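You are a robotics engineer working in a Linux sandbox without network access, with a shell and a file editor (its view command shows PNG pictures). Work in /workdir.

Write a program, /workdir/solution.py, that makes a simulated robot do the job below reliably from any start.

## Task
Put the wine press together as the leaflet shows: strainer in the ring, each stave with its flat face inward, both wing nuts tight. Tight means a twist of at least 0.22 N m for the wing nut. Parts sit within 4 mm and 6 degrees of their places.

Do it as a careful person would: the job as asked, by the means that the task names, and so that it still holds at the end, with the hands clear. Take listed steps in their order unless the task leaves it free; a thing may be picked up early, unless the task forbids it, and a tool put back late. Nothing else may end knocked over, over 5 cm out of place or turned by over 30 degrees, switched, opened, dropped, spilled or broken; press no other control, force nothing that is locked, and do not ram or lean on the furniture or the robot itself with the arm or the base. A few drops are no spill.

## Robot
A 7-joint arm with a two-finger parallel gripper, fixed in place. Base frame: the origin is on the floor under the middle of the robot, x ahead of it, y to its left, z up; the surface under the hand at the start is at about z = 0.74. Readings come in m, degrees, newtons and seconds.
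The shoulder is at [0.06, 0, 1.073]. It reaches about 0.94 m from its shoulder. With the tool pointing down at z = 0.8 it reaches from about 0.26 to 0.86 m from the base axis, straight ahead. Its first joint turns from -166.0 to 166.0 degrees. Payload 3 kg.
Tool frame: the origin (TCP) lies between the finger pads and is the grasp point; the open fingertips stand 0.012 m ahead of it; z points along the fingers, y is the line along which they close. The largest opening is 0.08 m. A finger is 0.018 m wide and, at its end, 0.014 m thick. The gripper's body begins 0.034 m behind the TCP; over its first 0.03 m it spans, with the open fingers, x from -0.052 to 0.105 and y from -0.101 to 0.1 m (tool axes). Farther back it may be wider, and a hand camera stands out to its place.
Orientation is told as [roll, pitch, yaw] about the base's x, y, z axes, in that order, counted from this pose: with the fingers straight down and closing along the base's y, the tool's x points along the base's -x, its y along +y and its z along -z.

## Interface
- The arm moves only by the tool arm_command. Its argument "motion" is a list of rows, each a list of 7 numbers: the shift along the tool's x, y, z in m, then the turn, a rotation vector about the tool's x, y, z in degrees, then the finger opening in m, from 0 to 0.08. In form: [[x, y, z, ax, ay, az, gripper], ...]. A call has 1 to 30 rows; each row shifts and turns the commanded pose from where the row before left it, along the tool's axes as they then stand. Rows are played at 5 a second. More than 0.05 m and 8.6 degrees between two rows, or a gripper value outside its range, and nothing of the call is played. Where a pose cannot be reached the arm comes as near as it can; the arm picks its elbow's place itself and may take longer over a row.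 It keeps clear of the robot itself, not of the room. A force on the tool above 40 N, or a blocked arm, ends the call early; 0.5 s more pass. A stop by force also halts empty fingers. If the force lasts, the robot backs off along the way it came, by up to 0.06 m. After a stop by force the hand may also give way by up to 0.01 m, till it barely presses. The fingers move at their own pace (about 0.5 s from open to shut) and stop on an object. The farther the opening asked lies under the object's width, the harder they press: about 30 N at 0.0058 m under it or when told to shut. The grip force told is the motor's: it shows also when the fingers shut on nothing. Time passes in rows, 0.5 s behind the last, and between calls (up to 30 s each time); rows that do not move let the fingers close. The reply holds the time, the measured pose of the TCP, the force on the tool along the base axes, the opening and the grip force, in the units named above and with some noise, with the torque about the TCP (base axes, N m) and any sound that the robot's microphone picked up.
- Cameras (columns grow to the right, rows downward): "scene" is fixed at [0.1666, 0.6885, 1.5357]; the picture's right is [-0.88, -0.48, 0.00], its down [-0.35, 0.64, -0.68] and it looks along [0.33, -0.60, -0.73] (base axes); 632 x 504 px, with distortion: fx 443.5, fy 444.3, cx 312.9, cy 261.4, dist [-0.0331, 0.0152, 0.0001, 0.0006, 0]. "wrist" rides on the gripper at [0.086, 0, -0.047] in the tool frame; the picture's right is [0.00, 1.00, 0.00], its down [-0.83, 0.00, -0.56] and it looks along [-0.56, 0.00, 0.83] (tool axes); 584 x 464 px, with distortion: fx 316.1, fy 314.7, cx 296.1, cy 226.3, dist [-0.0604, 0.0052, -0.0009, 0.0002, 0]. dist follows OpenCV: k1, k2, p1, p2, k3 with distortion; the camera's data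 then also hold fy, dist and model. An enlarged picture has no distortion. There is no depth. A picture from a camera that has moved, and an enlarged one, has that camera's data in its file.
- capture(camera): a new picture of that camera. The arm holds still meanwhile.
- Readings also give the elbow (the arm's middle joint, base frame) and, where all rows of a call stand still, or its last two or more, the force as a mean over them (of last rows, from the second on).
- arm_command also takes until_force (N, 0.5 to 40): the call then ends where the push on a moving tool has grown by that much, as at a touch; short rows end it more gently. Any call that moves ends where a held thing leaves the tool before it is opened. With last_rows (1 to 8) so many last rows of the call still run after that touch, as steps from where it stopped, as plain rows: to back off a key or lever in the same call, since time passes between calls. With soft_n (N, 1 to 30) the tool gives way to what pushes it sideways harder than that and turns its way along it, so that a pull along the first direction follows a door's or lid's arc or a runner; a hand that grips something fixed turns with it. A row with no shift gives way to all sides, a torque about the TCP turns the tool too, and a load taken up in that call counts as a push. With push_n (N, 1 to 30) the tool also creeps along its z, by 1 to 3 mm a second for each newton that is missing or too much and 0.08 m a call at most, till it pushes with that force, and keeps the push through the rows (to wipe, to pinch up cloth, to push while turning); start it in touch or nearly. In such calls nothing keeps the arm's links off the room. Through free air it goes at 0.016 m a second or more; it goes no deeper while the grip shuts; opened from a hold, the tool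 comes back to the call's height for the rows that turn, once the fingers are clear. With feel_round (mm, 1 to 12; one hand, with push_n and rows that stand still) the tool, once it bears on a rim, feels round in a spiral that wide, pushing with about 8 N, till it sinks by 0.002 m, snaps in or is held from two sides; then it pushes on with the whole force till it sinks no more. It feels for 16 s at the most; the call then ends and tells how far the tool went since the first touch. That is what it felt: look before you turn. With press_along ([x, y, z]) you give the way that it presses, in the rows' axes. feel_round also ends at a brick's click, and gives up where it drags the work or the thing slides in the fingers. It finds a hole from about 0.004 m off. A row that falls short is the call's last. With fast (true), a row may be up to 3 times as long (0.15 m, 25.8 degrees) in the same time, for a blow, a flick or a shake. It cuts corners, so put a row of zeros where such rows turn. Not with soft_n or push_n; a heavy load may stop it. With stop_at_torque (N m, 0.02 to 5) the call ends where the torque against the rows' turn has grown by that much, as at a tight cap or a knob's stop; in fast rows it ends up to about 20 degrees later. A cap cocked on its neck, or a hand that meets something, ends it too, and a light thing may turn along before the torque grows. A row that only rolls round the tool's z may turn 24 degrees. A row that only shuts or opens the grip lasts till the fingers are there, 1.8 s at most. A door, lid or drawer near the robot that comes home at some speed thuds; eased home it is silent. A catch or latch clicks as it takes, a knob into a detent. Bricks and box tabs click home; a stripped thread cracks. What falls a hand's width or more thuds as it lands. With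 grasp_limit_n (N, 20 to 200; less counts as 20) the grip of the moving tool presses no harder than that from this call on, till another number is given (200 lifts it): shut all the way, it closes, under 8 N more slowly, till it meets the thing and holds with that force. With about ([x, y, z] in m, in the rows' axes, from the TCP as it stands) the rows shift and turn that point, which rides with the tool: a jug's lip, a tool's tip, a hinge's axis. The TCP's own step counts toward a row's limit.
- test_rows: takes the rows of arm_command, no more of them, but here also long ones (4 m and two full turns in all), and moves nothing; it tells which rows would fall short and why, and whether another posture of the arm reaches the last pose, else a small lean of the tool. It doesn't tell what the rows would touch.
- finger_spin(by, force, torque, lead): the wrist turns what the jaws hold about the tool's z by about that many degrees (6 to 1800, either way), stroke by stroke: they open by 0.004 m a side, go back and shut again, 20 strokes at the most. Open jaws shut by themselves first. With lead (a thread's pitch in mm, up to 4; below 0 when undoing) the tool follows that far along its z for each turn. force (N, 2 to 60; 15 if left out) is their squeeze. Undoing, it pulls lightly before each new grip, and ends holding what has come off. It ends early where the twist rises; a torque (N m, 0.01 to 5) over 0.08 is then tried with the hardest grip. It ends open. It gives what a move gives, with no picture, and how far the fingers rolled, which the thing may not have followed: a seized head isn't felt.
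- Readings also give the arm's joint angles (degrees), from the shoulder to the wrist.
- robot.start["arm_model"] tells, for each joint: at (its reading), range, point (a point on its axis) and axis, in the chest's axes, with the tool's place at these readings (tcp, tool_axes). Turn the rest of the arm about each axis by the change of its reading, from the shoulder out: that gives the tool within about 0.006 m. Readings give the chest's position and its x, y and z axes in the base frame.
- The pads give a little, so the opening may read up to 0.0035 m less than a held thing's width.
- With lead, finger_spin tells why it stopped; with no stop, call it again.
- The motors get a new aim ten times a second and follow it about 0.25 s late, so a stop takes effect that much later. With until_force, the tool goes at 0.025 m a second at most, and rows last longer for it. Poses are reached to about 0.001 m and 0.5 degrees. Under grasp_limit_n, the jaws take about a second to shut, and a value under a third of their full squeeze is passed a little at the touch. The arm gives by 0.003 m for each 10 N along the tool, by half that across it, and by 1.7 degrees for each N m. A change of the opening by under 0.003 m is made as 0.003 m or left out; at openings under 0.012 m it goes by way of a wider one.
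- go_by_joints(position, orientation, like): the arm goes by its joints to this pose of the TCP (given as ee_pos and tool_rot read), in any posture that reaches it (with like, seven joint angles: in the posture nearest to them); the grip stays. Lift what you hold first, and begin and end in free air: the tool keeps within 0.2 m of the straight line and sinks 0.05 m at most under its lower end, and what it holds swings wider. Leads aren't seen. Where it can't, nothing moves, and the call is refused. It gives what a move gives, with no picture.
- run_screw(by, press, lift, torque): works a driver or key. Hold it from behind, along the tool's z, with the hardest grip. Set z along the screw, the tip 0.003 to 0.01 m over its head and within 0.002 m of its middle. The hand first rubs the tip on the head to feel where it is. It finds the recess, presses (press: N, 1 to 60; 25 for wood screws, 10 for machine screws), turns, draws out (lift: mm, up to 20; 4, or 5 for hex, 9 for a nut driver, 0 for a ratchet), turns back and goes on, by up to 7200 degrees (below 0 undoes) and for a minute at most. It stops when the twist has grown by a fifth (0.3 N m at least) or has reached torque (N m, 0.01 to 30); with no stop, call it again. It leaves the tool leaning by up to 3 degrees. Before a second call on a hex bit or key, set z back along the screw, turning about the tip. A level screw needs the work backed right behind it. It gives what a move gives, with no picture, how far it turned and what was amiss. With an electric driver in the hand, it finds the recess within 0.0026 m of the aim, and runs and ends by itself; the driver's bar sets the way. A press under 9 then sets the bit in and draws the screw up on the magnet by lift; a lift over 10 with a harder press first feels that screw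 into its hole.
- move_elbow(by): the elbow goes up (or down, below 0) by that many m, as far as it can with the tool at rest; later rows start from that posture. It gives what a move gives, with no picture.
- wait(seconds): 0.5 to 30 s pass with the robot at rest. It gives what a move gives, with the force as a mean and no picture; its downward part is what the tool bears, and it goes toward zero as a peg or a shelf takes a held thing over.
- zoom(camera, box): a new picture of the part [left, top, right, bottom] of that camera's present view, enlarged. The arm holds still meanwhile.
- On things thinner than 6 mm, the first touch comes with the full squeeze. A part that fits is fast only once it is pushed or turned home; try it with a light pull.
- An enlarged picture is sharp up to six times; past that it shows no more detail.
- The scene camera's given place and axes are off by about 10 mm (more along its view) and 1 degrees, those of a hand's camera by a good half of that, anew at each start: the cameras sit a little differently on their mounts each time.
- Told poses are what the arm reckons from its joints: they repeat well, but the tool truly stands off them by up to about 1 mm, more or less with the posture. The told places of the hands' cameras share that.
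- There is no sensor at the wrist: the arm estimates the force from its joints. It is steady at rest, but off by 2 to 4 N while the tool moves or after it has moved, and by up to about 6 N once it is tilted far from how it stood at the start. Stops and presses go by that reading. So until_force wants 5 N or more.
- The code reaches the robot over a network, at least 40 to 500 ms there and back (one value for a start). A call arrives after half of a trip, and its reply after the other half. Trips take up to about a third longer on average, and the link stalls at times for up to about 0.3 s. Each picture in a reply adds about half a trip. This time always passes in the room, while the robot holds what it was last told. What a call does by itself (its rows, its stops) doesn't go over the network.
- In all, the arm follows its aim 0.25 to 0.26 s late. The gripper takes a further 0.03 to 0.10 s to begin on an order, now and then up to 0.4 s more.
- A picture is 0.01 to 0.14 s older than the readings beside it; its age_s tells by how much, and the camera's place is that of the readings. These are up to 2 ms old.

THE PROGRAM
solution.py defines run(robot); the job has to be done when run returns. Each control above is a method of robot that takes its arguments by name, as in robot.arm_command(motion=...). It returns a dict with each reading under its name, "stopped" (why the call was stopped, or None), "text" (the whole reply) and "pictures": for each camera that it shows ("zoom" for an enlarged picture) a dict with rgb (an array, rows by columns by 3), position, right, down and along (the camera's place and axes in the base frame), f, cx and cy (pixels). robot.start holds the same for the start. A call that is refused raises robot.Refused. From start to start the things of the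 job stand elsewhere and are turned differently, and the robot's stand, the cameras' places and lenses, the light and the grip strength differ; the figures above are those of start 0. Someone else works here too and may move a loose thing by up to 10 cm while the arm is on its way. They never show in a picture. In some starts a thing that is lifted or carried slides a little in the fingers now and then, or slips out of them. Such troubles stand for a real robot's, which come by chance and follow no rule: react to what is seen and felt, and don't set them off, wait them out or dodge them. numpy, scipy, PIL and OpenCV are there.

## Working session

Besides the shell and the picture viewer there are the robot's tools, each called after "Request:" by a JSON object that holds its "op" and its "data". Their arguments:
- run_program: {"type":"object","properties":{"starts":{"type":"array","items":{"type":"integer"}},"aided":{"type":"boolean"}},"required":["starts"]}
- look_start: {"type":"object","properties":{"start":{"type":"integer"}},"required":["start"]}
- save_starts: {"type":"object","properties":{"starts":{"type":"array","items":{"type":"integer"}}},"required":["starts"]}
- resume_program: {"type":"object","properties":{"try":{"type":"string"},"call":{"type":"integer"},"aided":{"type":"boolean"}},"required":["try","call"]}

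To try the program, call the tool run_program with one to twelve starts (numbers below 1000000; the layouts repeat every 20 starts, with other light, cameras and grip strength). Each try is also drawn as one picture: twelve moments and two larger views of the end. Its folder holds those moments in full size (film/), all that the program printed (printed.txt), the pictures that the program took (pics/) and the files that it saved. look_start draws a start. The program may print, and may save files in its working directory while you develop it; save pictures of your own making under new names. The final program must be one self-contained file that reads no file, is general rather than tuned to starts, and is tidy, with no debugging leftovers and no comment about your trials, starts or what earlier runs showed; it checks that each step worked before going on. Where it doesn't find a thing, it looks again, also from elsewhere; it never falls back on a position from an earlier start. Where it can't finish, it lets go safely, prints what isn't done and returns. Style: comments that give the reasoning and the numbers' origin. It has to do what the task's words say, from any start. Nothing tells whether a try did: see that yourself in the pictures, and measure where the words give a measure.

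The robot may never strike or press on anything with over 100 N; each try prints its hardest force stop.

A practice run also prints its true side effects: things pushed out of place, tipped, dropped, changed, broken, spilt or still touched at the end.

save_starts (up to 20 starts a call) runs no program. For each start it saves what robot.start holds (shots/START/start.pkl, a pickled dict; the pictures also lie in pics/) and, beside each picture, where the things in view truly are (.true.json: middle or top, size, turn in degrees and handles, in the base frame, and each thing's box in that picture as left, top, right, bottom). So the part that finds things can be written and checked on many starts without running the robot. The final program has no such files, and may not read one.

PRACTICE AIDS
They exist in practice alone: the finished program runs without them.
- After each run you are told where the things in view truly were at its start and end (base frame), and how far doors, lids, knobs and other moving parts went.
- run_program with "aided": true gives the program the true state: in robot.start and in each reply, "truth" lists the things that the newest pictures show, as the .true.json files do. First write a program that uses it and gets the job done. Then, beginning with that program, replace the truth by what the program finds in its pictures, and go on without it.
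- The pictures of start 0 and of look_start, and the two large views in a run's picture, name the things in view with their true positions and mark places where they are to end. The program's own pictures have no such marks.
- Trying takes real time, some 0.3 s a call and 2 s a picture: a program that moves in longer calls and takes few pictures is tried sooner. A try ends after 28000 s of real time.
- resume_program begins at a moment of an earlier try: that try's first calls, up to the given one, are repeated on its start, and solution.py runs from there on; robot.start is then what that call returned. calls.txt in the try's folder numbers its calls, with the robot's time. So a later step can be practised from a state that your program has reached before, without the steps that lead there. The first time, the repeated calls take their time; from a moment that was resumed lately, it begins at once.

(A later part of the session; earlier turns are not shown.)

```bash
cd /workdir; cat src/a_geometry.py src/b_vision.py
```

```text
"""Assemble the wine press as its leaflet shows.

Order of the leaflet: ring into the pan, strainer into the ring, twice six staves,
hoop, crossbar, two wing nuts.

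Every part is found by its colour and outline in a picture laid flat on the table, and
then measured by fitting a model of its edges to an enlarged wrist picture.  The same
fit tells how a part hangs in the fingers and whether it sits in its place afterwards.

Lengths are in metres and angles in degrees.  Poses are 4 x 4 matrices.  The sizes of the
parts were measured in enlarged pictures, those of the hand come from the robot's data.
"""
import contextlib
import copy
import functools
import heapq
import itertools

import cv2
import numpy as np
from scipy.optimize import least_squares
from scipy.spatial.transform import Rotation

# ---------------------------------------------------------------------------- poses

UP = np.array([0.0, 0.0, 1.0])


def by_merit(trial):
    """The key by which (merit, pose) pairs are compared."""
    return trial[0]


def shift(x=0.0, y=0.0, z=0.0):
    T = np.eye(4)
    T[:3, 3] = x, y, z
    return T


def turn(x=0.0, y=0.0, z=0.0):
    """Rotation by a rotation vector."""
    T = np.eye(4)
    T[:3, :3] = cv2.Rodrigues(np.radians([x, y, z]))[0]
    return T


def step(d):
    """Six numbers, a shift and a rotation vector, as a pose."""
    return shift(*d[:3]) @ turn(*d[3:6])


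def as_step(T):
    return np.r_[T[:3, 3], Rotation.from_matrix(T[:3, :3]).as_rotvec(degrees=True)]


def inv(T):
    return np.linalg.inv(T)


def apply(T, points):
    return np.asarray(points) @ T[:3, :3].T + T[:3, 3]


def at(T):
    return T[:3, 3].copy()


def norm(v):
    return np.linalg.norm(v, axis=-1)


def bearing(v):
    return np.degrees(np.arctan2(v[1], v[0]))


def heading(angle):
    """The level unit vector of a bearing."""
    a = np.radians(angle)
    return np.array([np.cos(a), np.sin(a), 0 * a]).T


def yaw_of(T):
    return bearing(T[:3, 0])


def lean_of(T):
    return np.degrees(np.arccos(np.clip(T[2, 2], -1, 1)))


def wrap(angle, period=360.0):
    return (angle + period / 2) % period - period / 2


def level(position, yaw=0.0):
    return shift(*position) @ turn(z=yaw)


def swung(T, point, angle):
    """A pose turned about the vertical through a point."""
    return level(point, angle) @ shift(*-point) @ T


def hand_down(position, yaw, pitch=0.0):
    """Tool pose with the fingers down.  The camera is on the side opposite to yaw; a
    positive pitch lifts it, and at 34 degrees it looks straight down."""
    return level(position, yaw) @ turn(y=pitch) @ turn(y=180)


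# --------------------------------------------------------------------------- shapes

SKIN = 0.0002   # solids shrink by this in sight tests, so that they do not hide their own edges


def steps(a, b, spacing):
    return np.linspace(a, b, 2 + int(np.max(np.abs(b - a)) / spacing))


def line_points(a, b, spacing, wanted=0):
    """Points along a line, with its direction.  To have as many as wanted they may be four times as close."""
    n = max(2, int(norm(b - a) / spacing), min(wanted, int(4 * norm(b - a) / spacing)))
    share = (np.arange(n) + 1) / (n + 1)
    return np.c_[a + np.outer(share, b - a), np.tile((b - a) / norm(b - a), (n, 1))]


class Shape:
    """A profile drawn out along z.  edges says which of its edges show in pictures
    ("all", "top" or None); a shape that is not solid hides nothing."""

    def __init__(self, z0, z1, pose, edges, solid):
        self.z0, self.z1, self.edges, self.solid = z0, z1, edges, solid
        self.pose = np.eye(4) if pose is None else pose

    def heights(self):
        return {"all": (self.z0, self.z1), "top": (self.z1,)}[self.edges]

    def between_ends(self, P, D):
        """The stretch of each ray P + t D, 0 < t < 1, between the shape's two ends."""
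        ends = (np.array([[self.z0 + SKIN], [self.z1 - SKIN]]) - P[:, 2]) / (D[:, 2] + 1e-12)
        return np.maximum(ends.min(0), 0), np.minimum(ends.max(0), 1)

    def distance(self, P):
        """Signed distance of points; beside corners it errs on the small side."""
        side = self.profile_distance(P[..., :2])
        end = np.maximum(self.z0 - P[..., 2], P[..., 2] - self.z1)
        return np.hypot(np.maximum(side, 0), np.maximum(end, 0)) + np.minimum(np.maximum(side, end), 0)

    def surface(self, spacing):
        """Points all over the surface, in the axes of the part that the shape belongs to."""
        rim = self.rim(spacing)
        spans = [steps(lo, hi, spacing) for lo, hi in zip(rim.min(0), rim.max(0))]
        face = np.array(list(itertools.product(*spans)))
        face = face[self.profile_distance(face) < -0.001]
        layers = [(rim, z) for z in steps(self.z0, self.z1, spacing)] + [(face, self.z0), (face, self.z1)]
        return apply(self.pose, np.vstack([np.c_[xy, np.full(len(xy), z)] for xy, z in layers]))


class Prism(Shape):
    """Corners run anticlockwise; a solid prism has to be convex.  wanted is the number of points
    for short edges that are to have a say beside the long ones."""

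    def __init__(self, corners, z0, z1, pose=None, edges="all", solid=True, wanted=0):
        super().__init__(z0, z1, pose, edges, solid)
        self.corners, self.wanted = np.array(corners, float), wanted
        sides = np.roll(self.corners, -1, 0) - self.corners
        self.normals = sides[:, ::-1] * [1, -1] / norm(sides)[:, None]
        self.offsets = (self.normals * self.corners).sum(1)

    def profile_distance(self, xy):
        return (xy @ self.normals.T - self.offsets).max(-1)

    def rim(self, spacing):
        return np.vstack([steps(a, b, spacing)[1:] for a, b in zip(self.corners, np.roll(self.corners, -1, 0))])

    def blocks(self, P, D):
        first, last = self.between_ends(P, D)
        rate = D[:, :2] @ self.normals.T + 1e-12
        cross = (self.offsets - SKIN - P[:, :2] @ self.normals.T) / rate
        return (np.maximum(first, np.where(rate < 0, cross, 0).max(1))
                < np.minimum(last, np.where(rate > 0, cross, 1).min(1)))

    def outline(self, eye, spacing):
        lines = []
        for a, b in zip(self.corners, np.roll(self.corners, -1, 0)):
            lines += [(np.r_[a, z], np.r_[b, z]) for z in self.heights()]
            if self.edges == "all":
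                lines.append((np.r_[a, self.z0], np.r_[a, self.z1]))
        return np.vstack([line_points(a, b, spacing, self.wanted) for a, b in lines])


class Tube(Shape):
    def __init__(self, inner, outer, z0, z1, pose=None, edges="all", solid=True):
        super().__init__(z0, z1, pose, edges, solid)
        self.inner, self.outer = inner, outer

    def profile_distance(self, xy):
        r = norm(xy)
        return np.maximum(r - self.outer, self.inner - r) if self.inner else r - self.outer

    def rim(self, spacing):
        angles = np.linspace(0, 360, max(8, int(2 * np.pi * self.outer / spacing)), endpoint=False)
        return self.outer * heading(angles)[:, :2]

    def blocks(self, P, D):
        first, last = self.between_ends(P, D)
        speed = (D[:, :2] ** 2).sum(1) + 1e-12
        nearest = np.clip(-(P[:, :2] * D[:, :2]).sum(1) / speed, first, last)
        r_first, r_near, r_last = (norm(P[:, :2] + t[:, None] * D[:, :2]) for t in (first, nearest, last))
        return (first < last) & (r_near < self.outer - SKIN) & (np.maximum(r_first, r_last) > self.inner + SKIN)

    def outline(self, eye, spacing):
        rows = []
        for r, z in itertools.product([r for r in (self.inner, self.outer) if r], self.heights()):
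            a = np.linspace(0, 2 * np.pi, max(12, int(2 * np.pi * r / spacing)), endpoint=False)
            rows.append(np.c_[r * np.cos(a), r * np.sin(a), z + 0 * a, -np.sin(a), np.cos(a), 0 * a])
        if self.edges == "all" and norm(eye[:2]) > 1.5 * self.outer:
            for side in (-1, 1):   # the two lines where the sight grazes the mantle
                a = np.arctan2(eye[1], eye[0]) + side * np.arccos(self.outer / norm(eye[:2]))
                xy = self.outer * np.array([np.cos(a), np.sin(a)])
                rows.append(line_points(np.r_[xy, self.z0], np.r_[xy, self.z1], spacing))
        return np.vstack(rows)


def box(x0, x1, y0, y1, z0, z1, **options):
    return Prism([(x0, y0), (x1, y0), (x1, y1), (x0, y1)], z0, z1, **options)


def place(shapes, pose):
    """A body: a list of (shape, the shape's pose)."""
    return [(shape, pose @ shape.pose) for shape in shapes]


def moved(body, T):
    return [(shape, T @ pose) for shape, pose in body]


def surface(shapes, spacing=0.007):
    """The spacing is under the width of the thinnest things that stand about: studs and handle."""
    return np.vstack([shape.surface(spacing) for shape in shapes if shape.solid])


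def hidden(points, eye, body):
    out = np.zeros(len(points), bool)
    for shape, pose in body:
        if shape.solid:
            back = inv(pose)
            P = apply(back, points)
            out |= shape.blocks(P, apply(back, eye) - P)
    return out


def distance(points, body):
    return np.min([shape.distance(apply(inv(pose), points)) for shape, pose in body if shape.solid],
                  axis=0, initial=np.inf)


# ---------------------------------------------------------------------------- parts
# A part's origin is the middle of its underside, with z up as it sits in the press.

SIDEWAYS = turn(x=90)   # for profiles drawn in x and z

# Pan: x runs through the posts, and the spout is at -y.
PAN_FLOOR, PAN_RIM, POST_X, POST_SHOULDER, STUD_TOP = 0.045, 0.0577, 0.104, 0.172, 0.196
SPOUT = (0.0, -0.095, 0.042)
PAN = [Tube(0.0818, 0.0871, 0.036, PAN_RIM, edges="top"), Tube(0, 0.085, 0.0, PAN_FLOOR, edges=None),
       box(-0.006, 0.006, -0.11, -0.085, 0.025, 0.05, edges=None)]
for half in (turn(), turn(z=180)):
    PAN += [box(0.085, 0.117, -0.0125, 0.0125, 0.036, 0.0485, pose=half, edges="top"),
            Tube(0, 0.007, 0.047, POST_SHOULDER, pose=half @ shift(POST_X)),
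            Tube(0, 0.004, POST_SHOULDER - 0.001, STUD_TOP - 0.001, pose=half @ shift(POST_X), edges=None),
            Tube(0, 0.003, POST_SHOULDER, STUD_TOP, pose=half @ shift(POST_X), edges="top")]
    for corner in (half @ turn(z=45), half @ turn(z=135)):   # a foot, and a lug that centres the ring
        PAN += [box(0.06, 0.1, -0.008, 0.008, 0, 0.036, pose=corner, edges=None),
                box(0.0695, 0.076, -0.005, 0.005, 0.04, PAN_RIM, pose=corner, edges=None)]
STUD = [Tube(0, 0.004, -0.009, -0.001), Tube(0, 0.003, -0.002, 0, edges="top")]   # from its tip down

# Ring: twelve slots, the first on x.  Of bright metal only the top face shows, since the
# sides mirror the table.
RING_IN, RING_OUT, RING_HEIGHT, SLOT_RADIUS, SLOT_FLOOR = 0.0473, 0.068, 0.02, 0.057, 0.004
SLOTS = [turn(z=30 * k) @ shift(SLOT_RADIUS, 0, SLOT_FLOOR) for k in range(12)]
RING = [Tube(RING_IN, RING_OUT, 0, RING_HEIGHT, edges="top")]
RING += [box(-0.00516, 0.00516, -0.01216, 0.01216, 0, RING_HEIGHT - SLOT_FLOOR, pose=slot, edges="top", solid=False)
         for slot in SLOTS]

KNOB_TOP = 0.032
STRAINER = [Tube(0, 0.0463, 0, 0.004, edges="top"), Tube(0, 0.0045, 0.003, 0.019, edges=None),
            Tube(0, 0.009, 0.018, KNOB_TOP, edges="top")]

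# Stave: the flat face is at -x; the other face is stepped back alike at both ends.
STAVE_LENGTH, TENON, HOOP_STEP = 0.105, 0.016, 0.089
STAVE = [box(-0.005, 0.005, -0.0119, 0.0119, 0, STAVE_LENGTH, edges=None),
         box(0, 0.008, -0.0119, 0.0119, TENON, HOOP_STEP, edges=None),
         Prism([(-0.005, 0), (0.005, 0), (0.005, TENON), (0.008, TENON), (0.008, HOOP_STEP), (0.005, HOOP_STEP),
                (0.005, STAVE_LENGTH), (-0.005, STAVE_LENGTH)], -0.0119, 0.0119, SIDEWAYS, solid=False, wanted=10)]
OTHER_END_UP = shift(z=STAVE_LENGTH) @ turn(x=180)

RACK_TOP = 0.0217
RACK_HOLES = [shift(0.052 * (i - 1), 0.056 * (j - 1.5), 0.006) for i in range(3) for j in range(4)]
RACK = [box(-0.072, 0.072, -0.1092, 0.1092, 0, RACK_TOP)]
RACK += [box(-0.0055, 0.0055, -0.0125, 0.0125, 0, RACK_TOP - 0.006, pose=hole, edges="top", solid=False)
         for hole in RACK_HOLES]

# Hoop: its inner edges are chamfered.
HOOP_IN, HOOP_OUT, HOOP_HEIGHT = 0.0635, 0.0684, 0.018
HOOP = [Tube(0.0647, HOOP_OUT, 0, HOOP_HEIGHT), Tube(HOOP_IN, 0.066, 0.002, HOOP_HEIGHT - 0.002, edges=None)]

# Crossbar with its pressing plate, spindle and handle; the bar and the handle run along x.
BAR_BOTTOM, BAR_TOP, HANDLE_HEIGHT = 0.032, 0.046, 0.118
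ALONG_HANDLE = shift(z=HANDLE_HEIGHT) @ turn(y=90)
CROSSBAR = [box(-0.118, 0.118, -0.015, 0.015, BAR_BOTTOM, BAR_TOP), Tube(0, 0.049, 0, 0.011, edges="top"),
            Tube(0, 0.012, 0.01, 0.058, edges=None), Tube(0, 0.006, 0.05, 0.11, edges=None),
            Tube(0, 0.01, 0.106, 0.126, edges="top"), Tube(0, 0.004, -0.05, 0.05, pose=ALONG_HANDLE, edges=None),
            Tube(0, 0.007, 0.047, 0.065, pose=ALONG_HANDLE), Tube(0, 0.007, -0.065, -0.047, pose=ALONG_HANDLE)]
CROSSBAR += [Tube(0, 0.0048, 0, BAR_TOP, pose=shift(x), edges="top", solid=False) for x in (-POST_X, POST_X)]

# Wing nut: the wings lie in x and z.  Their outer edges are parallel, which makes a grip.
HUB_RADIUS, HUB_HEIGHT, WING_REACH, WING_MIDDLE, WING_HALF = 0.0096, 0.012, 0.0228, 0.018, 0.0022
WING = [(0.008, 0.002), (0.0139, 0.004), (0.0229, 0.0142), (0.0227, 0.0216), (0.019, 0.0249), (0.012, 0.0219),
        (0.008, 0.012)]
NUT = [Tube(0.004, HUB_RADIUS, 0, HUB_HEIGHT)]
NUT += [Prism(WING, -WING_HALF, WING_HALF, pose=half @ SIDEWAYS) for half in (turn(), turn(z=180))]

# The leaflet's stands, 0.415 m wide and 0.265 m tall, with x running back from the foot.  The printed
# side leans back by 0.14 m, the blank side by 0.04 m; each gets 15 mm of margin.
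STAND_FOOT = [box(0, 0.12, -0.2075, 0.2075, 0, 0.01)]
BEHIND_FOOT = [box(0.12, 1, -1, 1, 0, 0.01)]
STANDS = {printed: [Prism([(-0.015, 0), (0.2, 0), (0.2, 0.28), (setback - 0.015, 0.28)], -0.222, 0.222, pose=SIDEWAYS)]
          for printed, setback in ((True, 0.14), (False, 0.04))}

FINGERTIP = 0.012   # ahead of the TCP


def hand_shapes(opening):
    """The hand in tool axes: fingers, body, the housing at -x, the camera, the wrist."""
    shapes = []
    for half in (turn(), turn(z=180)):
        shapes += [box(-0.009, 0.009, opening / 2, opening / 2 + 0.014, -0.008, FINGERTIP, pose=half),
                   box(-0.011, 0.011, opening / 2 + 0.006, opening / 2 + 0.028, -0.036, -0.007, pose=half)]
    return shapes + [box(-0.0175, 0.0175, -0.101, 0.101, -0.055, -0.034),
                     box(-0.028, 0.028, -0.101, 0.101, -0.105, -0.055),
                     box(-0.052, -0.02, -0.025, 0.025, -0.1, -0.045),
                     box(0.07, 0.105, -0.02, 0.02, -0.07, -0.034), box(0.02, 0.08, -0.008, 0.008, -0.09, -0.055),
                     Tube(0, 0.05, -0.26, -0.1)]


@functools.cache
def hand_points(opening):
    shapes = hand_shapes(opening)
    return np.vstack([surface(shapes[:-1]), surface(shapes[-1:], 0.015)])


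# --------------------------------------------------------------------------- vision

class Picture:
    """A picture with its camera's pose.  correction is what the calibration found wrong
    with the told pose, as a step in the camera's own axes."""

    def __init__(self, data, correction=(0,) * 6):
        u, _, v = np.linalg.svd(np.column_stack([data["right"], data["down"], data["along"]]))
        self.told = shift(*data["position"])
        self.told[:3, :3] = u @ v
        self.focal = np.array([data["f"], data.get("fy", data["f"])])
        self.centre = np.array([data["cx"], data["cy"]])
        self.dist = data.get("dist")
        self.size = np.array(data["rgb"].shape[1::-1])
        # Logarithms make steps of colour independent of the exposure; 16 keeps the grain
        # of dark places down.
        self.log = np.log(cv2.GaussianBlur(data["rgb"].astype(np.float32), (0, 0), 0.7) + 16)
        self.screen = []   # the hand, where it stands before the lens
        self.correct(correction)

    def correct(self, correction):
        self.pose = self.told @ step(correction)
        self.eye = at(self.pose)

    def project(self, points):
        X = (np.asarray(points) - self.eye) @ self.pose[:3, :3]
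        x = X[..., :2] / np.maximum(X[..., 2:], 1e-3)
        if self.dist is not None:
            k1, k2, p1, p2, _ = self.dist
            u, v = x[..., :1], x[..., 1:]
            r = np.minimum(u * u + v * v, 2.0)   # the polynomial is void outside the picture
            x = x * (1 + k1 * r + k2 * r * r) + np.concatenate(
                [2 * p1 * u * v + p2 * (r + 2 * u * u), p1 * (r + 2 * v * v) + 2 * p2 * u * v], -1).clip(-0.01, 0.01)
        return x * self.focal + self.centre

    def inside(self, pixels, margin=2):
        return np.all((pixels > margin) & (pixels < self.size - 1 - margin), axis=-1)

    def sample(self, pixels):
        grid = np.clip(pixels, -10, 5000).astype(np.float32)
        return cv2.remap(self.log, grid[..., 0], grid[..., 1], cv2.INTER_LINEAR, borderMode=cv2.BORDER_REPLICATE)

    def pixel_size(self, point):
        return norm(point - self.eye) / self.focal[0]


def chroma(log):
    """Red over green and green over blue."""
    return np.stack([log[..., 0] - log[..., 1], log[..., 1] - log[..., 2]], -1)


def material(name, tint):
    """How much a chroma, counted from the table's, is that of a material (0 to 1).  The red
    paint lies near (0.7, -0.1), oak and the rack near (0.1, 0.25), and the grey of steel and
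    card near (-0.17, -0.05)."""
    red, yellow = tint[..., 0], tint[..., 1]
    if name == "red":
        return np.clip((red - yellow - 0.15) / 0.2, 0, 1)
    if name == "wood":
        return np.clip((yellow - 0.1) / 0.12, 0, 1) * np.clip((0.5 - red) / 0.15, 0, 1)
    return np.clip((-red - 0.04) / 0.07, 0, 1) * np.clip((0.16 - yellow) / 0.08, 0, 1)


def flat_view(picture, centre, reach, cell):
    """The colours on a level square round centre, where it is seen, and the cells' places."""
    span = np.arange(-int(reach / cell), int(reach / cell) + 1) * cell
    points = np.stack([*np.meshgrid(span, span), np.zeros((len(span),) * 2)], -1) + centre
    pixels = picture.project(points)
    seen = picture.inside(pixels)
    if picture.screen:
        seen[seen] = ~hidden(points[seen], picture.eye, picture.screen)
    return picture.sample(pixels), seen, points


class Stencil:
    """What a thing looks like from above: its material inside its section at some height, and
    none in a band round that.  period is the turn after which the section repeats, and within
    the body blind it may look like anything."""

    def __init__(self, body, height, colour, period, blind=(), cell=0.003):
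        self.height, self.colour = height, colour
        size = max(norm(apply(pose @ inv(shape.pose), shape.surface(0.01))[:, :2]).max() for shape, pose in body)
        self.cell = min(cell, size / 16)
        self.reach = size + 5 * self.cell
        self.yaws = np.arange(0, period, np.degrees(2.5 * self.cell / size)) if period else [0.0]
        span = np.arange(-int(self.reach / self.cell), int(self.reach / self.cell) + 1) * self.cell
        grid = np.stack([*np.meshgrid(span, span), np.full((len(span),) * 2, height)], -1)
        self.kernels = []
        for yaw in self.yaws:
            turned = apply(turn(z=-yaw), grid)
            d = np.where(distance(turned, blind) < 0, np.inf, distance(turned, body)) / self.cell
            inner, band = d < 0, (d > 2) & (d < 5)
            self.kernels.append((inner / inner.sum() - band / band.sum()).astype(np.float32))

    def matches(self, picture, table_chroma, centre, radius, count=3):
        """The best (score, pose) within radius of a point of the table; 1 is a perfect score."""
        colours, seen, points = flat_view(picture, centre + UP * self.height, radius + self.reach, self.cell)
        # What is out of sight speaks neither for nor against a match.
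        found = np.where(seen, material(self.colour, chroma(colours) - table_chroma), 0.3).astype(np.float32)
        scores = np.array([cv2.filter2D(found, -1, kernel) for kernel in self.kernels])
        best, which = scores.max(0), scores.argmax(0)
        best[norm(points[..., :2] - centre[:2]) > radius] = -1
        out = []
        for _ in range(count):
            index = np.unravel_index(best.argmax(), best.shape)
            out.append((float(best[index]), level([*points[index][:2], centre[2]], self.yaws[which[index]])))
            best[norm(points - points[index]) < 0.7 * self.reach] = -1
        return out


FAINTEST_EDGE = 0.04   # change of log colour per pixel; the grain of the wood stays under it
FEWEST_POINTS = 12     # of an outline; fewer would fit anywhere


def contrast(change):
    """The size of a step of log colour.  Shadows change all channels alike, so chroma counts extra."""
    return np.hypot(norm(change), 2 * norm(chroma(change)))


class Edges:
    """The edges of a body that a picture should show: points, and their normals in the picture."""

    def __init__(self, picture, body, others=()):
        self.picture = picture
        spacing = 7 * picture.pixel_size(at(body[0][1]))
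        rows = []
        for shape, pose in body:
            if shape.edges:
                local = shape.outline(apply(inv(pose), picture.eye), spacing)
                rows.append(np.c_[apply(pose, local[:, :3]), local[:, 3:] @ pose[:3, :3].T])
        points, tangents = np.hsplit(np.vstack(rows), 2)
        pixels = picture.project(points)
        along = picture.project(points + 1e-4 * tangents) - pixels
        # An edge that points at the camera shows too little of itself.
        keep = picture.inside(pixels, 4) & (norm(along) > 0.25e-4 / picture.pixel_size(points))
        keep[keep] = ~hidden(points[keep], picture.eye, [*body, *others, *picture.screen])
        self.points, self.pixels = points[keep], pixels[keep]
        self.along = along[keep] / norm(along[keep])[:, None]
        self.normals = self.along[:, ::-1] * [1, -1]

    def strengths(self, reach):
        """Offsets along the normals, in half pixels, and the step of colour at each."""
        offsets = np.arange(-2 * int(reach) - 3, 2 * int(reach) + 4) / 2
        across = self.pixels[:, None] + offsets[:, None] * self.normals[:, None]
        colours = sum(self.picture.sample(across + k * self.along[:, None]) for k in (-2, 0, 2)) / 3
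        return offsets[1:-1], contrast(colours[:, 2:] - colours[:, :-2])

    def nearest(self, reach):
        """The offset of the clearest step near each point, and whether there is one."""
        offsets, g = self.strengths(reach)
        peak = (g[:, 1:-1] >= g[:, :-2]) & (g[:, 1:-1] >= g[:, 2:])
        i = np.argmax(np.sqrt(g[:, 1:-1]) * peak * np.exp(-0.5 * (offsets[1:-1] / reach) ** 2), 1) + 1
        k = np.arange(len(g))
        before, top, after = g[k, i - 1], g[k, i], g[k, i + 1]
        fine = np.clip((before - after) / (before - 2 * top + after - 1e-9), -1, 1) / 4
        return offsets[i] + fine, peak[k, i - 1] & (top > FAINTEST_EDGE)

    def borne_out(self):
        """For each point, whether the picture shows a step within 0.35 mm or a pixel of it."""
        limit = max(1.0, 0.00035 / self.picture.pixel_size(self.points[0]))
        offsets, found = self.nearest(2.5 * limit)
        return found & (np.abs(offsets) < limit)

    def slopes(self, frame, spread):
        """How far the points move along their normals for a hundredth of each spread, per spread."""
        columns = []
        for d in np.diag(spread)[spread > 0]:
            there = self.picture.project(apply(frame @ step(d / 100) @ inv(frame), self.points))
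            columns.append(100 * ((there - self.pixels) * self.normals).sum(1))
        return np.column_stack(columns)


def best_guess(views, frame, spread, width):
    """Try a cloud of motions, narrowed round the best again and again, and return the one that
    lays most points of the views' edges on steps of colour."""
    slopes = np.vstack([edges.slopes(frame, spread) for edges in views])
    reach = min(60.0, 2 * width * np.percentile(norm(slopes), 90) + 3)
    offsets, g = zip(*(edges.strengths(reach) for edges in views))
    offsets, g = offsets[0], np.vstack(g)
    g = (g / (g + 2 * FAINTEST_EDGE)).astype(np.float32)
    random = np.random.default_rng(0)
    dof, rows = slopes.shape[1], np.arange(len(g))
    parents = np.zeros((1, dof))
    while True:
        blur = 0.2 * width * np.median(norm(slopes))
        cloud = parents[random.integers(len(parents), size=1200)] + width * random.normal(size=(1200, dof))
        cloud = np.vstack([parents, cloud])
        wide = cv2.dilate(g, np.ones((1, 2 * int(blur) + 1)))
        wide = cv2.GaussianBlur(wide, (0, 1), max(blur, 0.5), sigmaY=0.01)
        index = np.clip(np.rint(2 * (cloud @ slopes.T - offsets[0])), 0, len(offsets) - 1).astype(int)
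        score = wide[rows, index].mean(1) - 0.002 * (cloud ** 2).sum(1)
        parents = cloud[np.argsort(-score)[:20]]
        if blur < 0.4:
            return parents[0]
        width *= 0.4


def fit(pictures, body, frame, spread, others=()):
    """The motion that lays a body's edges on the pictures, and the agreement then: the share of
    its visible edges that they show.

    spread says how far the body may be off: a shift and a turn in the axes of frame, with
    zeros for what is known."""
    spread = np.array(spread, float)
    total = np.zeros(np.count_nonzero(spread))

    def motion():
        d = np.zeros(6)
        d[spread > 0] = total * spread[spread > 0]
        return frame @ step(d) @ inv(frame)

    def views():
        seen = [Edges(picture, moved(body, motion()), others) for picture in pictures]
        return [edges for edges in seen if len(edges.points) >= FEWEST_POINTS]

    for width in (1.0, 0.3):
        if seen := views():
            total = total + best_guess(seen, frame, spread, width)
    for reach in (3.0, 2.0, 1.5):
        if not (seen := views()):
            return np.eye(4), 0.0
        offsets, found = np.hstack([edges.nearest(reach) for edges in seen])
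        slopes = np.vstack([edges.slopes(frame, spread) for edges in seen])[found > 0]
        offsets, change = offsets[found > 0], np.zeros(len(total))
        for _ in range(5):   # least squares that gives little weight to far points
            weighted = slopes.T / (1 + (3 * (offsets - slopes @ change) / reach) ** 2)
            change = np.linalg.solve(weighted @ slopes + 2 * np.eye(len(total)), weighted @ offsets - 2 * total)
        total = total + change
    borne = [edges.borne_out() for edges in views()]
    return motion(), float(np.concatenate(borne).mean()) if borne else 0.0


def solve_camera(pictures, shapes, poses, height):
    """The camera's correction and the pose of a level thing, from pictures of it in which it seemed
    to have the given poses.  height is what is told of the table."""
    marks = []
    for picture, pose in zip(pictures, poses):
        edges = Edges(picture, place(shapes, pose))
        offsets, found = edges.nearest(2)
        pixels = edges.pixels + offsets[:, None] * edges.normals
        marks.append((apply(inv(pose), edges.points[found]), pixels[found], edges.normals[found]))
    guess = level([*at(poses[0])[:2], height], yaw_of(poses[0]))
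    # Likely sizes: the mount's error as the robot's data give it, the thing's pose, and what
    # the arm's own reckoning is off by in each view.
    scale = np.r_[[0.005] * 3, [0.7] * 3, 0.01, 0.01, 0.002, 0, 0, 5, [0.0004] * 3 * len(pictures)]

    def misses(x):
        values, out = x * scale, [x]
        for picture, (points, pixels, normals), wander in zip(pictures, marks, values[12:].reshape(-1, 3)):
            picture.correct(values[:6])
            there = picture.project(apply(guess @ step(values[6:12]), points) + wander)
            out.append(np.arctan(((there - pixels) * normals).sum(1)))
        return np.concatenate(out)

    best = least_squares(misses, np.zeros(len(scale))).x * scale
    return best[:6], guess @ step(best[6:12]), np.abs(best[12:]).max()
```

```bash
cd /workdir; cat src/c_arm.py
```

```text
# ------------------------------------------------------------------------------ arm

class Trouble(Exception):
    """A step did not work out."""


class Stuck(Trouble):
    """There is no way to do a step as things lie."""


ROW_SHIFT, ROW_TURN = 0.045, 8.0   # a little under what a row may do
SHOULDER = np.array([0.06, 0.0, 1.073])
WRIST, WRIST_OFFSET = 0.207, 0.088   # of the last joint: behind the TCP, and off the forearm's end
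UPPER_ARM, FOREARM = 0.3266, 0.3928   # from joint to joint
FOREARM_KINK = 12.1   # between that line and the axis about which the forearm rolls
STRETCH = 0.215, 0.714   # from the shoulder to the forearm's end, with the elbow folded and straight
# With z along that axis and y along the wrist's hinge, round which the forearm reaches on its left.
FOREARM_SHAPES = [Tube(0, 0.053, -0.055, 0.13, pose=SIDEWAYS),
                  Prism([(0, -0.13), (0, -0.045), (-0.24, 0.055), (-0.3, 0.055), (-0.3, -0.06)], -0.05, 0.05,
                        pose=turn(y=-90))]
LANDING = 0.003   # the arm ignores the last millimetre of an aim, unless a longer row leads there


def between(A, B, share):
    T = A @ turn(*(share * as_step(inv(A) @ B)[3:]))
    T[:3, 3] = at(A) + share * (at(B) - at(A))
    return T


def line(A, B, pace=ROW_SHIFT):
    """Poses from A to B, one for each row."""
    d = as_step(inv(A) @ B)
    n = int(np.ceil(max(norm(d[:3]) / pace, norm(d[3:]) / ROW_TURN, 1)))
    return [between(A, B, (i + 1) / n) for i in range(n)]


def polar(T):
    """Bearing, radius and height of a tool pose from the shoulder, then its yaw and its lean as
    counted from that bearing.  The last joint allows yaws from -119 to 209 degrees."""
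    d, ahead, back = at(T) - SHOULDER, -T[:3, 0], -T[:3, 2]
    way = bearing(d)
    yaw = bearing(ahead - (back + UP) * ahead[2] / max(1 + back[2], 1e-9))   # with the lean taken out
    lean = np.degrees(np.arccos(np.clip(back[2], -1, 1))) * heading(bearing(back) + 90 - way)
    return np.array([way, np.hypot(d[0], d[1]), d[2], wrap(yaw - way - 45) + 45, lean[0], lean[1]])


def from_polar(p):
    return level(SHOULDER, p[0]) @ shift(p[1], 0, p[2]) @ turn(p[4], p[5]) @ turn(z=p[3]) @ turn(y=180)


def arc(A, B):
    """Poses from A to B round the robot's base, which is the way the joints like to go."""
    a, b = polar(A), polar(B)
    for n in itertools.count(1):
        poses = [from_polar(a + (b - a) * i / n) for i in range(n + 1)]
        if all(len(line(*pair)) == 1 for pair in zip(poses, poses[1:])):
            return poses[1:]


def posture(tool):
    """With the whole arm in one plane: its stretch, the bend of the wrist and the turn of the last joint."""
    x, y, z = (at(tool) - SHOULDER) @ tool[:3, :3]
    end = np.array([z - WRIST, np.hypot(x, y) - WRIST_OFFSET])
    length = norm(end)
    cosine = (length ** 2 + FOREARM ** 2 - UPPER_ARM ** 2) / (2 * length * FOREARM)
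    bend = bearing(end) - np.degrees(np.arccos(np.clip(cosine, -1, 1))) - FOREARM_KINK
    return length, bend, wrap(bearing([-x, y]) + 45) - 45


def forearm(tool):
    """The forearm as a body, in that same posture."""
    outward = bearing((at(tool) - SHOULDER) @ tool[:3, :3])
    return place(FOREARM_SHAPES, tool @ turn(z=outward) @ shift(-WRIST_OFFSET, 0, -WRIST) @ turn(y=posture(tool)[1]))


def strain(tool):
    """A cost for leaning and for coming near the ends of the arm's range; beyond them it is infinite.
    The wrist bends back to -33 degrees, but the elbow swings out before that."""
    (length, bend, spin), (*_, yaw, lean_x, lean_y) = posture(tool), polar(tool)
    slack = min((length - STRETCH[0]) / 0.06, (STRETCH[1] - length) / 0.03, (bend + 18) / 25,
                (165 - abs(yaw - 45)) / 25, (170 - abs(spin + 45)) / 25)
    return 10 * max(0, 1 - slack) ** 2 + 0.1 * np.hypot(lean_x, lean_y) if slack > 0 else np.inf


def turning(A, B):
    """About how many degrees the tool turns on the way from A to B."""
    return norm((polar(A) - polar(B))[3:])


def raised(tool, height):
    """The pose at another height, drawn toward the shoulder where the arm would not reach it."""
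    tool = shift(z=height - tool[2, 3]) @ tool
    while posture(tool)[0] > STRETCH[1]:
        tool = shift(*-0.002 * heading(polar(tool)[0])) @ tool
    return tool


def drawn_in(tool, radius):
    """The pose with the same turn and height, no farther out than a radius."""
    way, out, *_ = polar(tool)
    return shift(*min(0, radius - out) * heading(way)) @ tool


class Arm:
    """Moves the tool by poses of the base frame, and takes wrist pictures."""

    def __init__(self, robot):
        self.robot = robot
        self.bias = np.zeros(3)          # from the told tool to the frame of the wrist pictures
        self.correction = np.zeros(6)
        self.opening = 0.08
        self.note(robot.start)
        self.aim = self.pose             # the commanded pose, which the rows count from
        self.mount = inv(self.pose) @ Picture(robot.start["pictures"]["wrist"]).told
        self.lens = Picture(robot.start["pictures"]["wrist"])

    def note(self, reply):
        self.reply = reply
        self.pose = shift(*(np.array(reply["ee_pos"]) + self.bias))
        self.pose[:3, :3] = Rotation.from_euler("xyz", reply["tool_rot"], degrees=True).as_matrix()
        self.pose = self.pose @ turn(y=180)
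        self.width = reply["gripper_width"]
        self.force = np.array(reply["contact_force"])

    def rows(self, poses):
        return [[*map(float, as_step(inv(A) @ B)), float(self.opening)] for A, B in zip([self.aim, *poses], poses)]

    def play(self, poses, **options):
        """Go through the poses; False if the call was stopped on the way."""
        for first in range(0, len(poses), 30):
            part = poses[first:first + 30]
            self.note(self.robot.arm_command(motion=self.rows(part), **options))
            miss = as_step(inv(part[-1]) @ self.pose)
            if self.reply["stopped"] or norm(miss[:3]) > 0.008 or norm(miss[3:]) > 3:
                self.aim = self.pose
                return False
            self.aim = part[-1]
        return True

    def reaches(self, poses):
        few = poses[::-1][::1 + len(poses) // 30][::-1]
        try:
            return "would fall short" not in self.robot.test_rows(motion=self.rows(few))
        except self.robot.Refused:
            return False

    def follow(self, poses, must=True):
        """Go through free air.  False if that is out of reach, unless it must not be."""
        poses = [self.aim, *poses]
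        last = norm(at(poses[-1]) - at(poses[-2]))
        if last > 2 * LANDING:
            poses.insert(-1, between(poses[-2], poses[-1], 1 - LANDING / last))
        arrived = self.play(poses[1:])
        if not arrived and (must or self.reply["stopped"]):
            raise Trouble(f"the arm did not get to its aim ({self.reply['stopped'] or 'out of reach'})")
        # Rounding in the rows adds up, and a load makes the arm sag; half of what is seen
        # of both is taken into the aim, the other half being noise.
        self.aim = between(self.aim, self.pose, 0.5)
        return arrived

    def go(self, *poses, pace=ROW_SHIFT):
        self.follow([p for A, B in zip([self.aim, *poses], poses) for p in line(A, B, pace)])

    def feel(self, pose, force=6.0):
        """Go slowly toward a pose; True if the tool met something on the way.  The force reading
        wanders by a few newtons, so a touch counts only if it comes again at once."""
        while True:
            start = at(self.aim)
            way = line(self.aim, pose, LANDING if norm(at(pose) - start) < 0.03 else 0.005)
            if self.play(way, until_force=force):
                return False
            if norm(at(pose) - start) - norm(at(pose) - at(self.pose)) < 0.0012:
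                return True

    def grip(self, opening, limit=200):
        self.opening = opening
        self.play([self.aim], grasp_limit_n=limit)
        # A thing that shifts between the closing fingers ends the call early.
        any(self.play([self.aim, self.aim]) for _ in range(3))

    def rest(self):
        """Let the arm settle: a picture may be older than the readings by a seventh of a second."""
        self.play([self.aim, self.aim])

    def is_twisted(self):
        """The arm picks its elbow's place itself, and in time it wanders to the side, toward the
        things on the table and the ends of the joints."""
        joints, wrist = self.reply["joint angles"], apply(self.pose, [0, 0, -WRIST]) - SHOULDER
        sideways = (np.array(self.reply["elbow"]) - SHOULDER) @ heading(bearing(wrist) + 90)
        return abs(sideways) > 0.1 or max(abs(joints[0] - bearing(wrist)), abs(joints[2])) > 45

    def untwist(self, goal):
        """Go to a pose by the joints, with the elbow up.  The tool may sink by 0.05 m on the way."""
        way, _, _, yaw, *_ = polar(goal)
        orientation = Rotation.from_matrix((goal @ turn(y=180))[:3, :3]).as_euler("xyz", degrees=True)
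        self.note(self.robot.go_by_joints(position=(at(goal) - self.bias).tolist(), orientation=orientation.tolist(),
                                          like=[float(way), 0, 0, 110, 0, 70, float(-yaw)]))
        self.aim = self.pose

    def match_frames(self, pictures):
        """The told places of tool and camera differ by the mount, which turns with the tool, and
        by a millimetre or so that does not.  Pictures at several turns tell the two apart."""
        turns = np.vstack([np.c_[np.eye(3), picture.tool[:3, :3]] for picture in pictures])
        gaps = np.concatenate([at(picture.told) - at(picture.tool) for picture in pictures])
        bias, self.mount[:3, 3] = np.split(np.linalg.lstsq(turns, gaps)[0], 2)
        self.bias = self.bias + bias
        self.pose, self.aim = shift(*bias) @ self.pose, shift(*bias) @ self.aim

    def view(self, target, yaw, pitch, height, sight=(0, 0, 1)):
        """The tool pose at some height that has a point on a line of sight, given in the camera's axes."""
        eye = hand_down([0, 0, height], yaw, pitch) @ self.mount
        ray = eye[:3, :3] @ sight
        seen = at(eye) + ray * (target[2] - eye[2, 3]) / min(ray[2], -0.1)
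        return hand_down(target - seen + UP * height, yaw, pitch)

    def picture(self, points=None):
        """A wrist picture, enlarged so that it just shows the points."""
        if points is None:
            data = self.robot.capture(camera="wrist")["pictures"]["wrist"]
        else:
            self.lens.told = self.pose @ self.mount
            self.lens.correct(self.correction)
            pixels, size = self.lens.project(points).clip(0, self.lens.size), self.lens.size
            # Past six times an enlargement shows no more detail.
            half = size / 2 * np.clip((np.ptp(pixels, axis=0) / size).max(), 1 / 6, 0.98)
            middle = np.clip((pixels.min(0) + pixels.max(0)) / 2, half, size - half)
            data = self.robot.zoom(camera="wrist", box=[int(v) for v in (*(middle - half), *(middle + half))])
            data = data["pictures"]["zoom"]
        picture = Picture(data, self.correction)
        picture.tool = self.pose
        picture.screen = place(hand_shapes(self.width)[:4], self.pose)
        return picture
```

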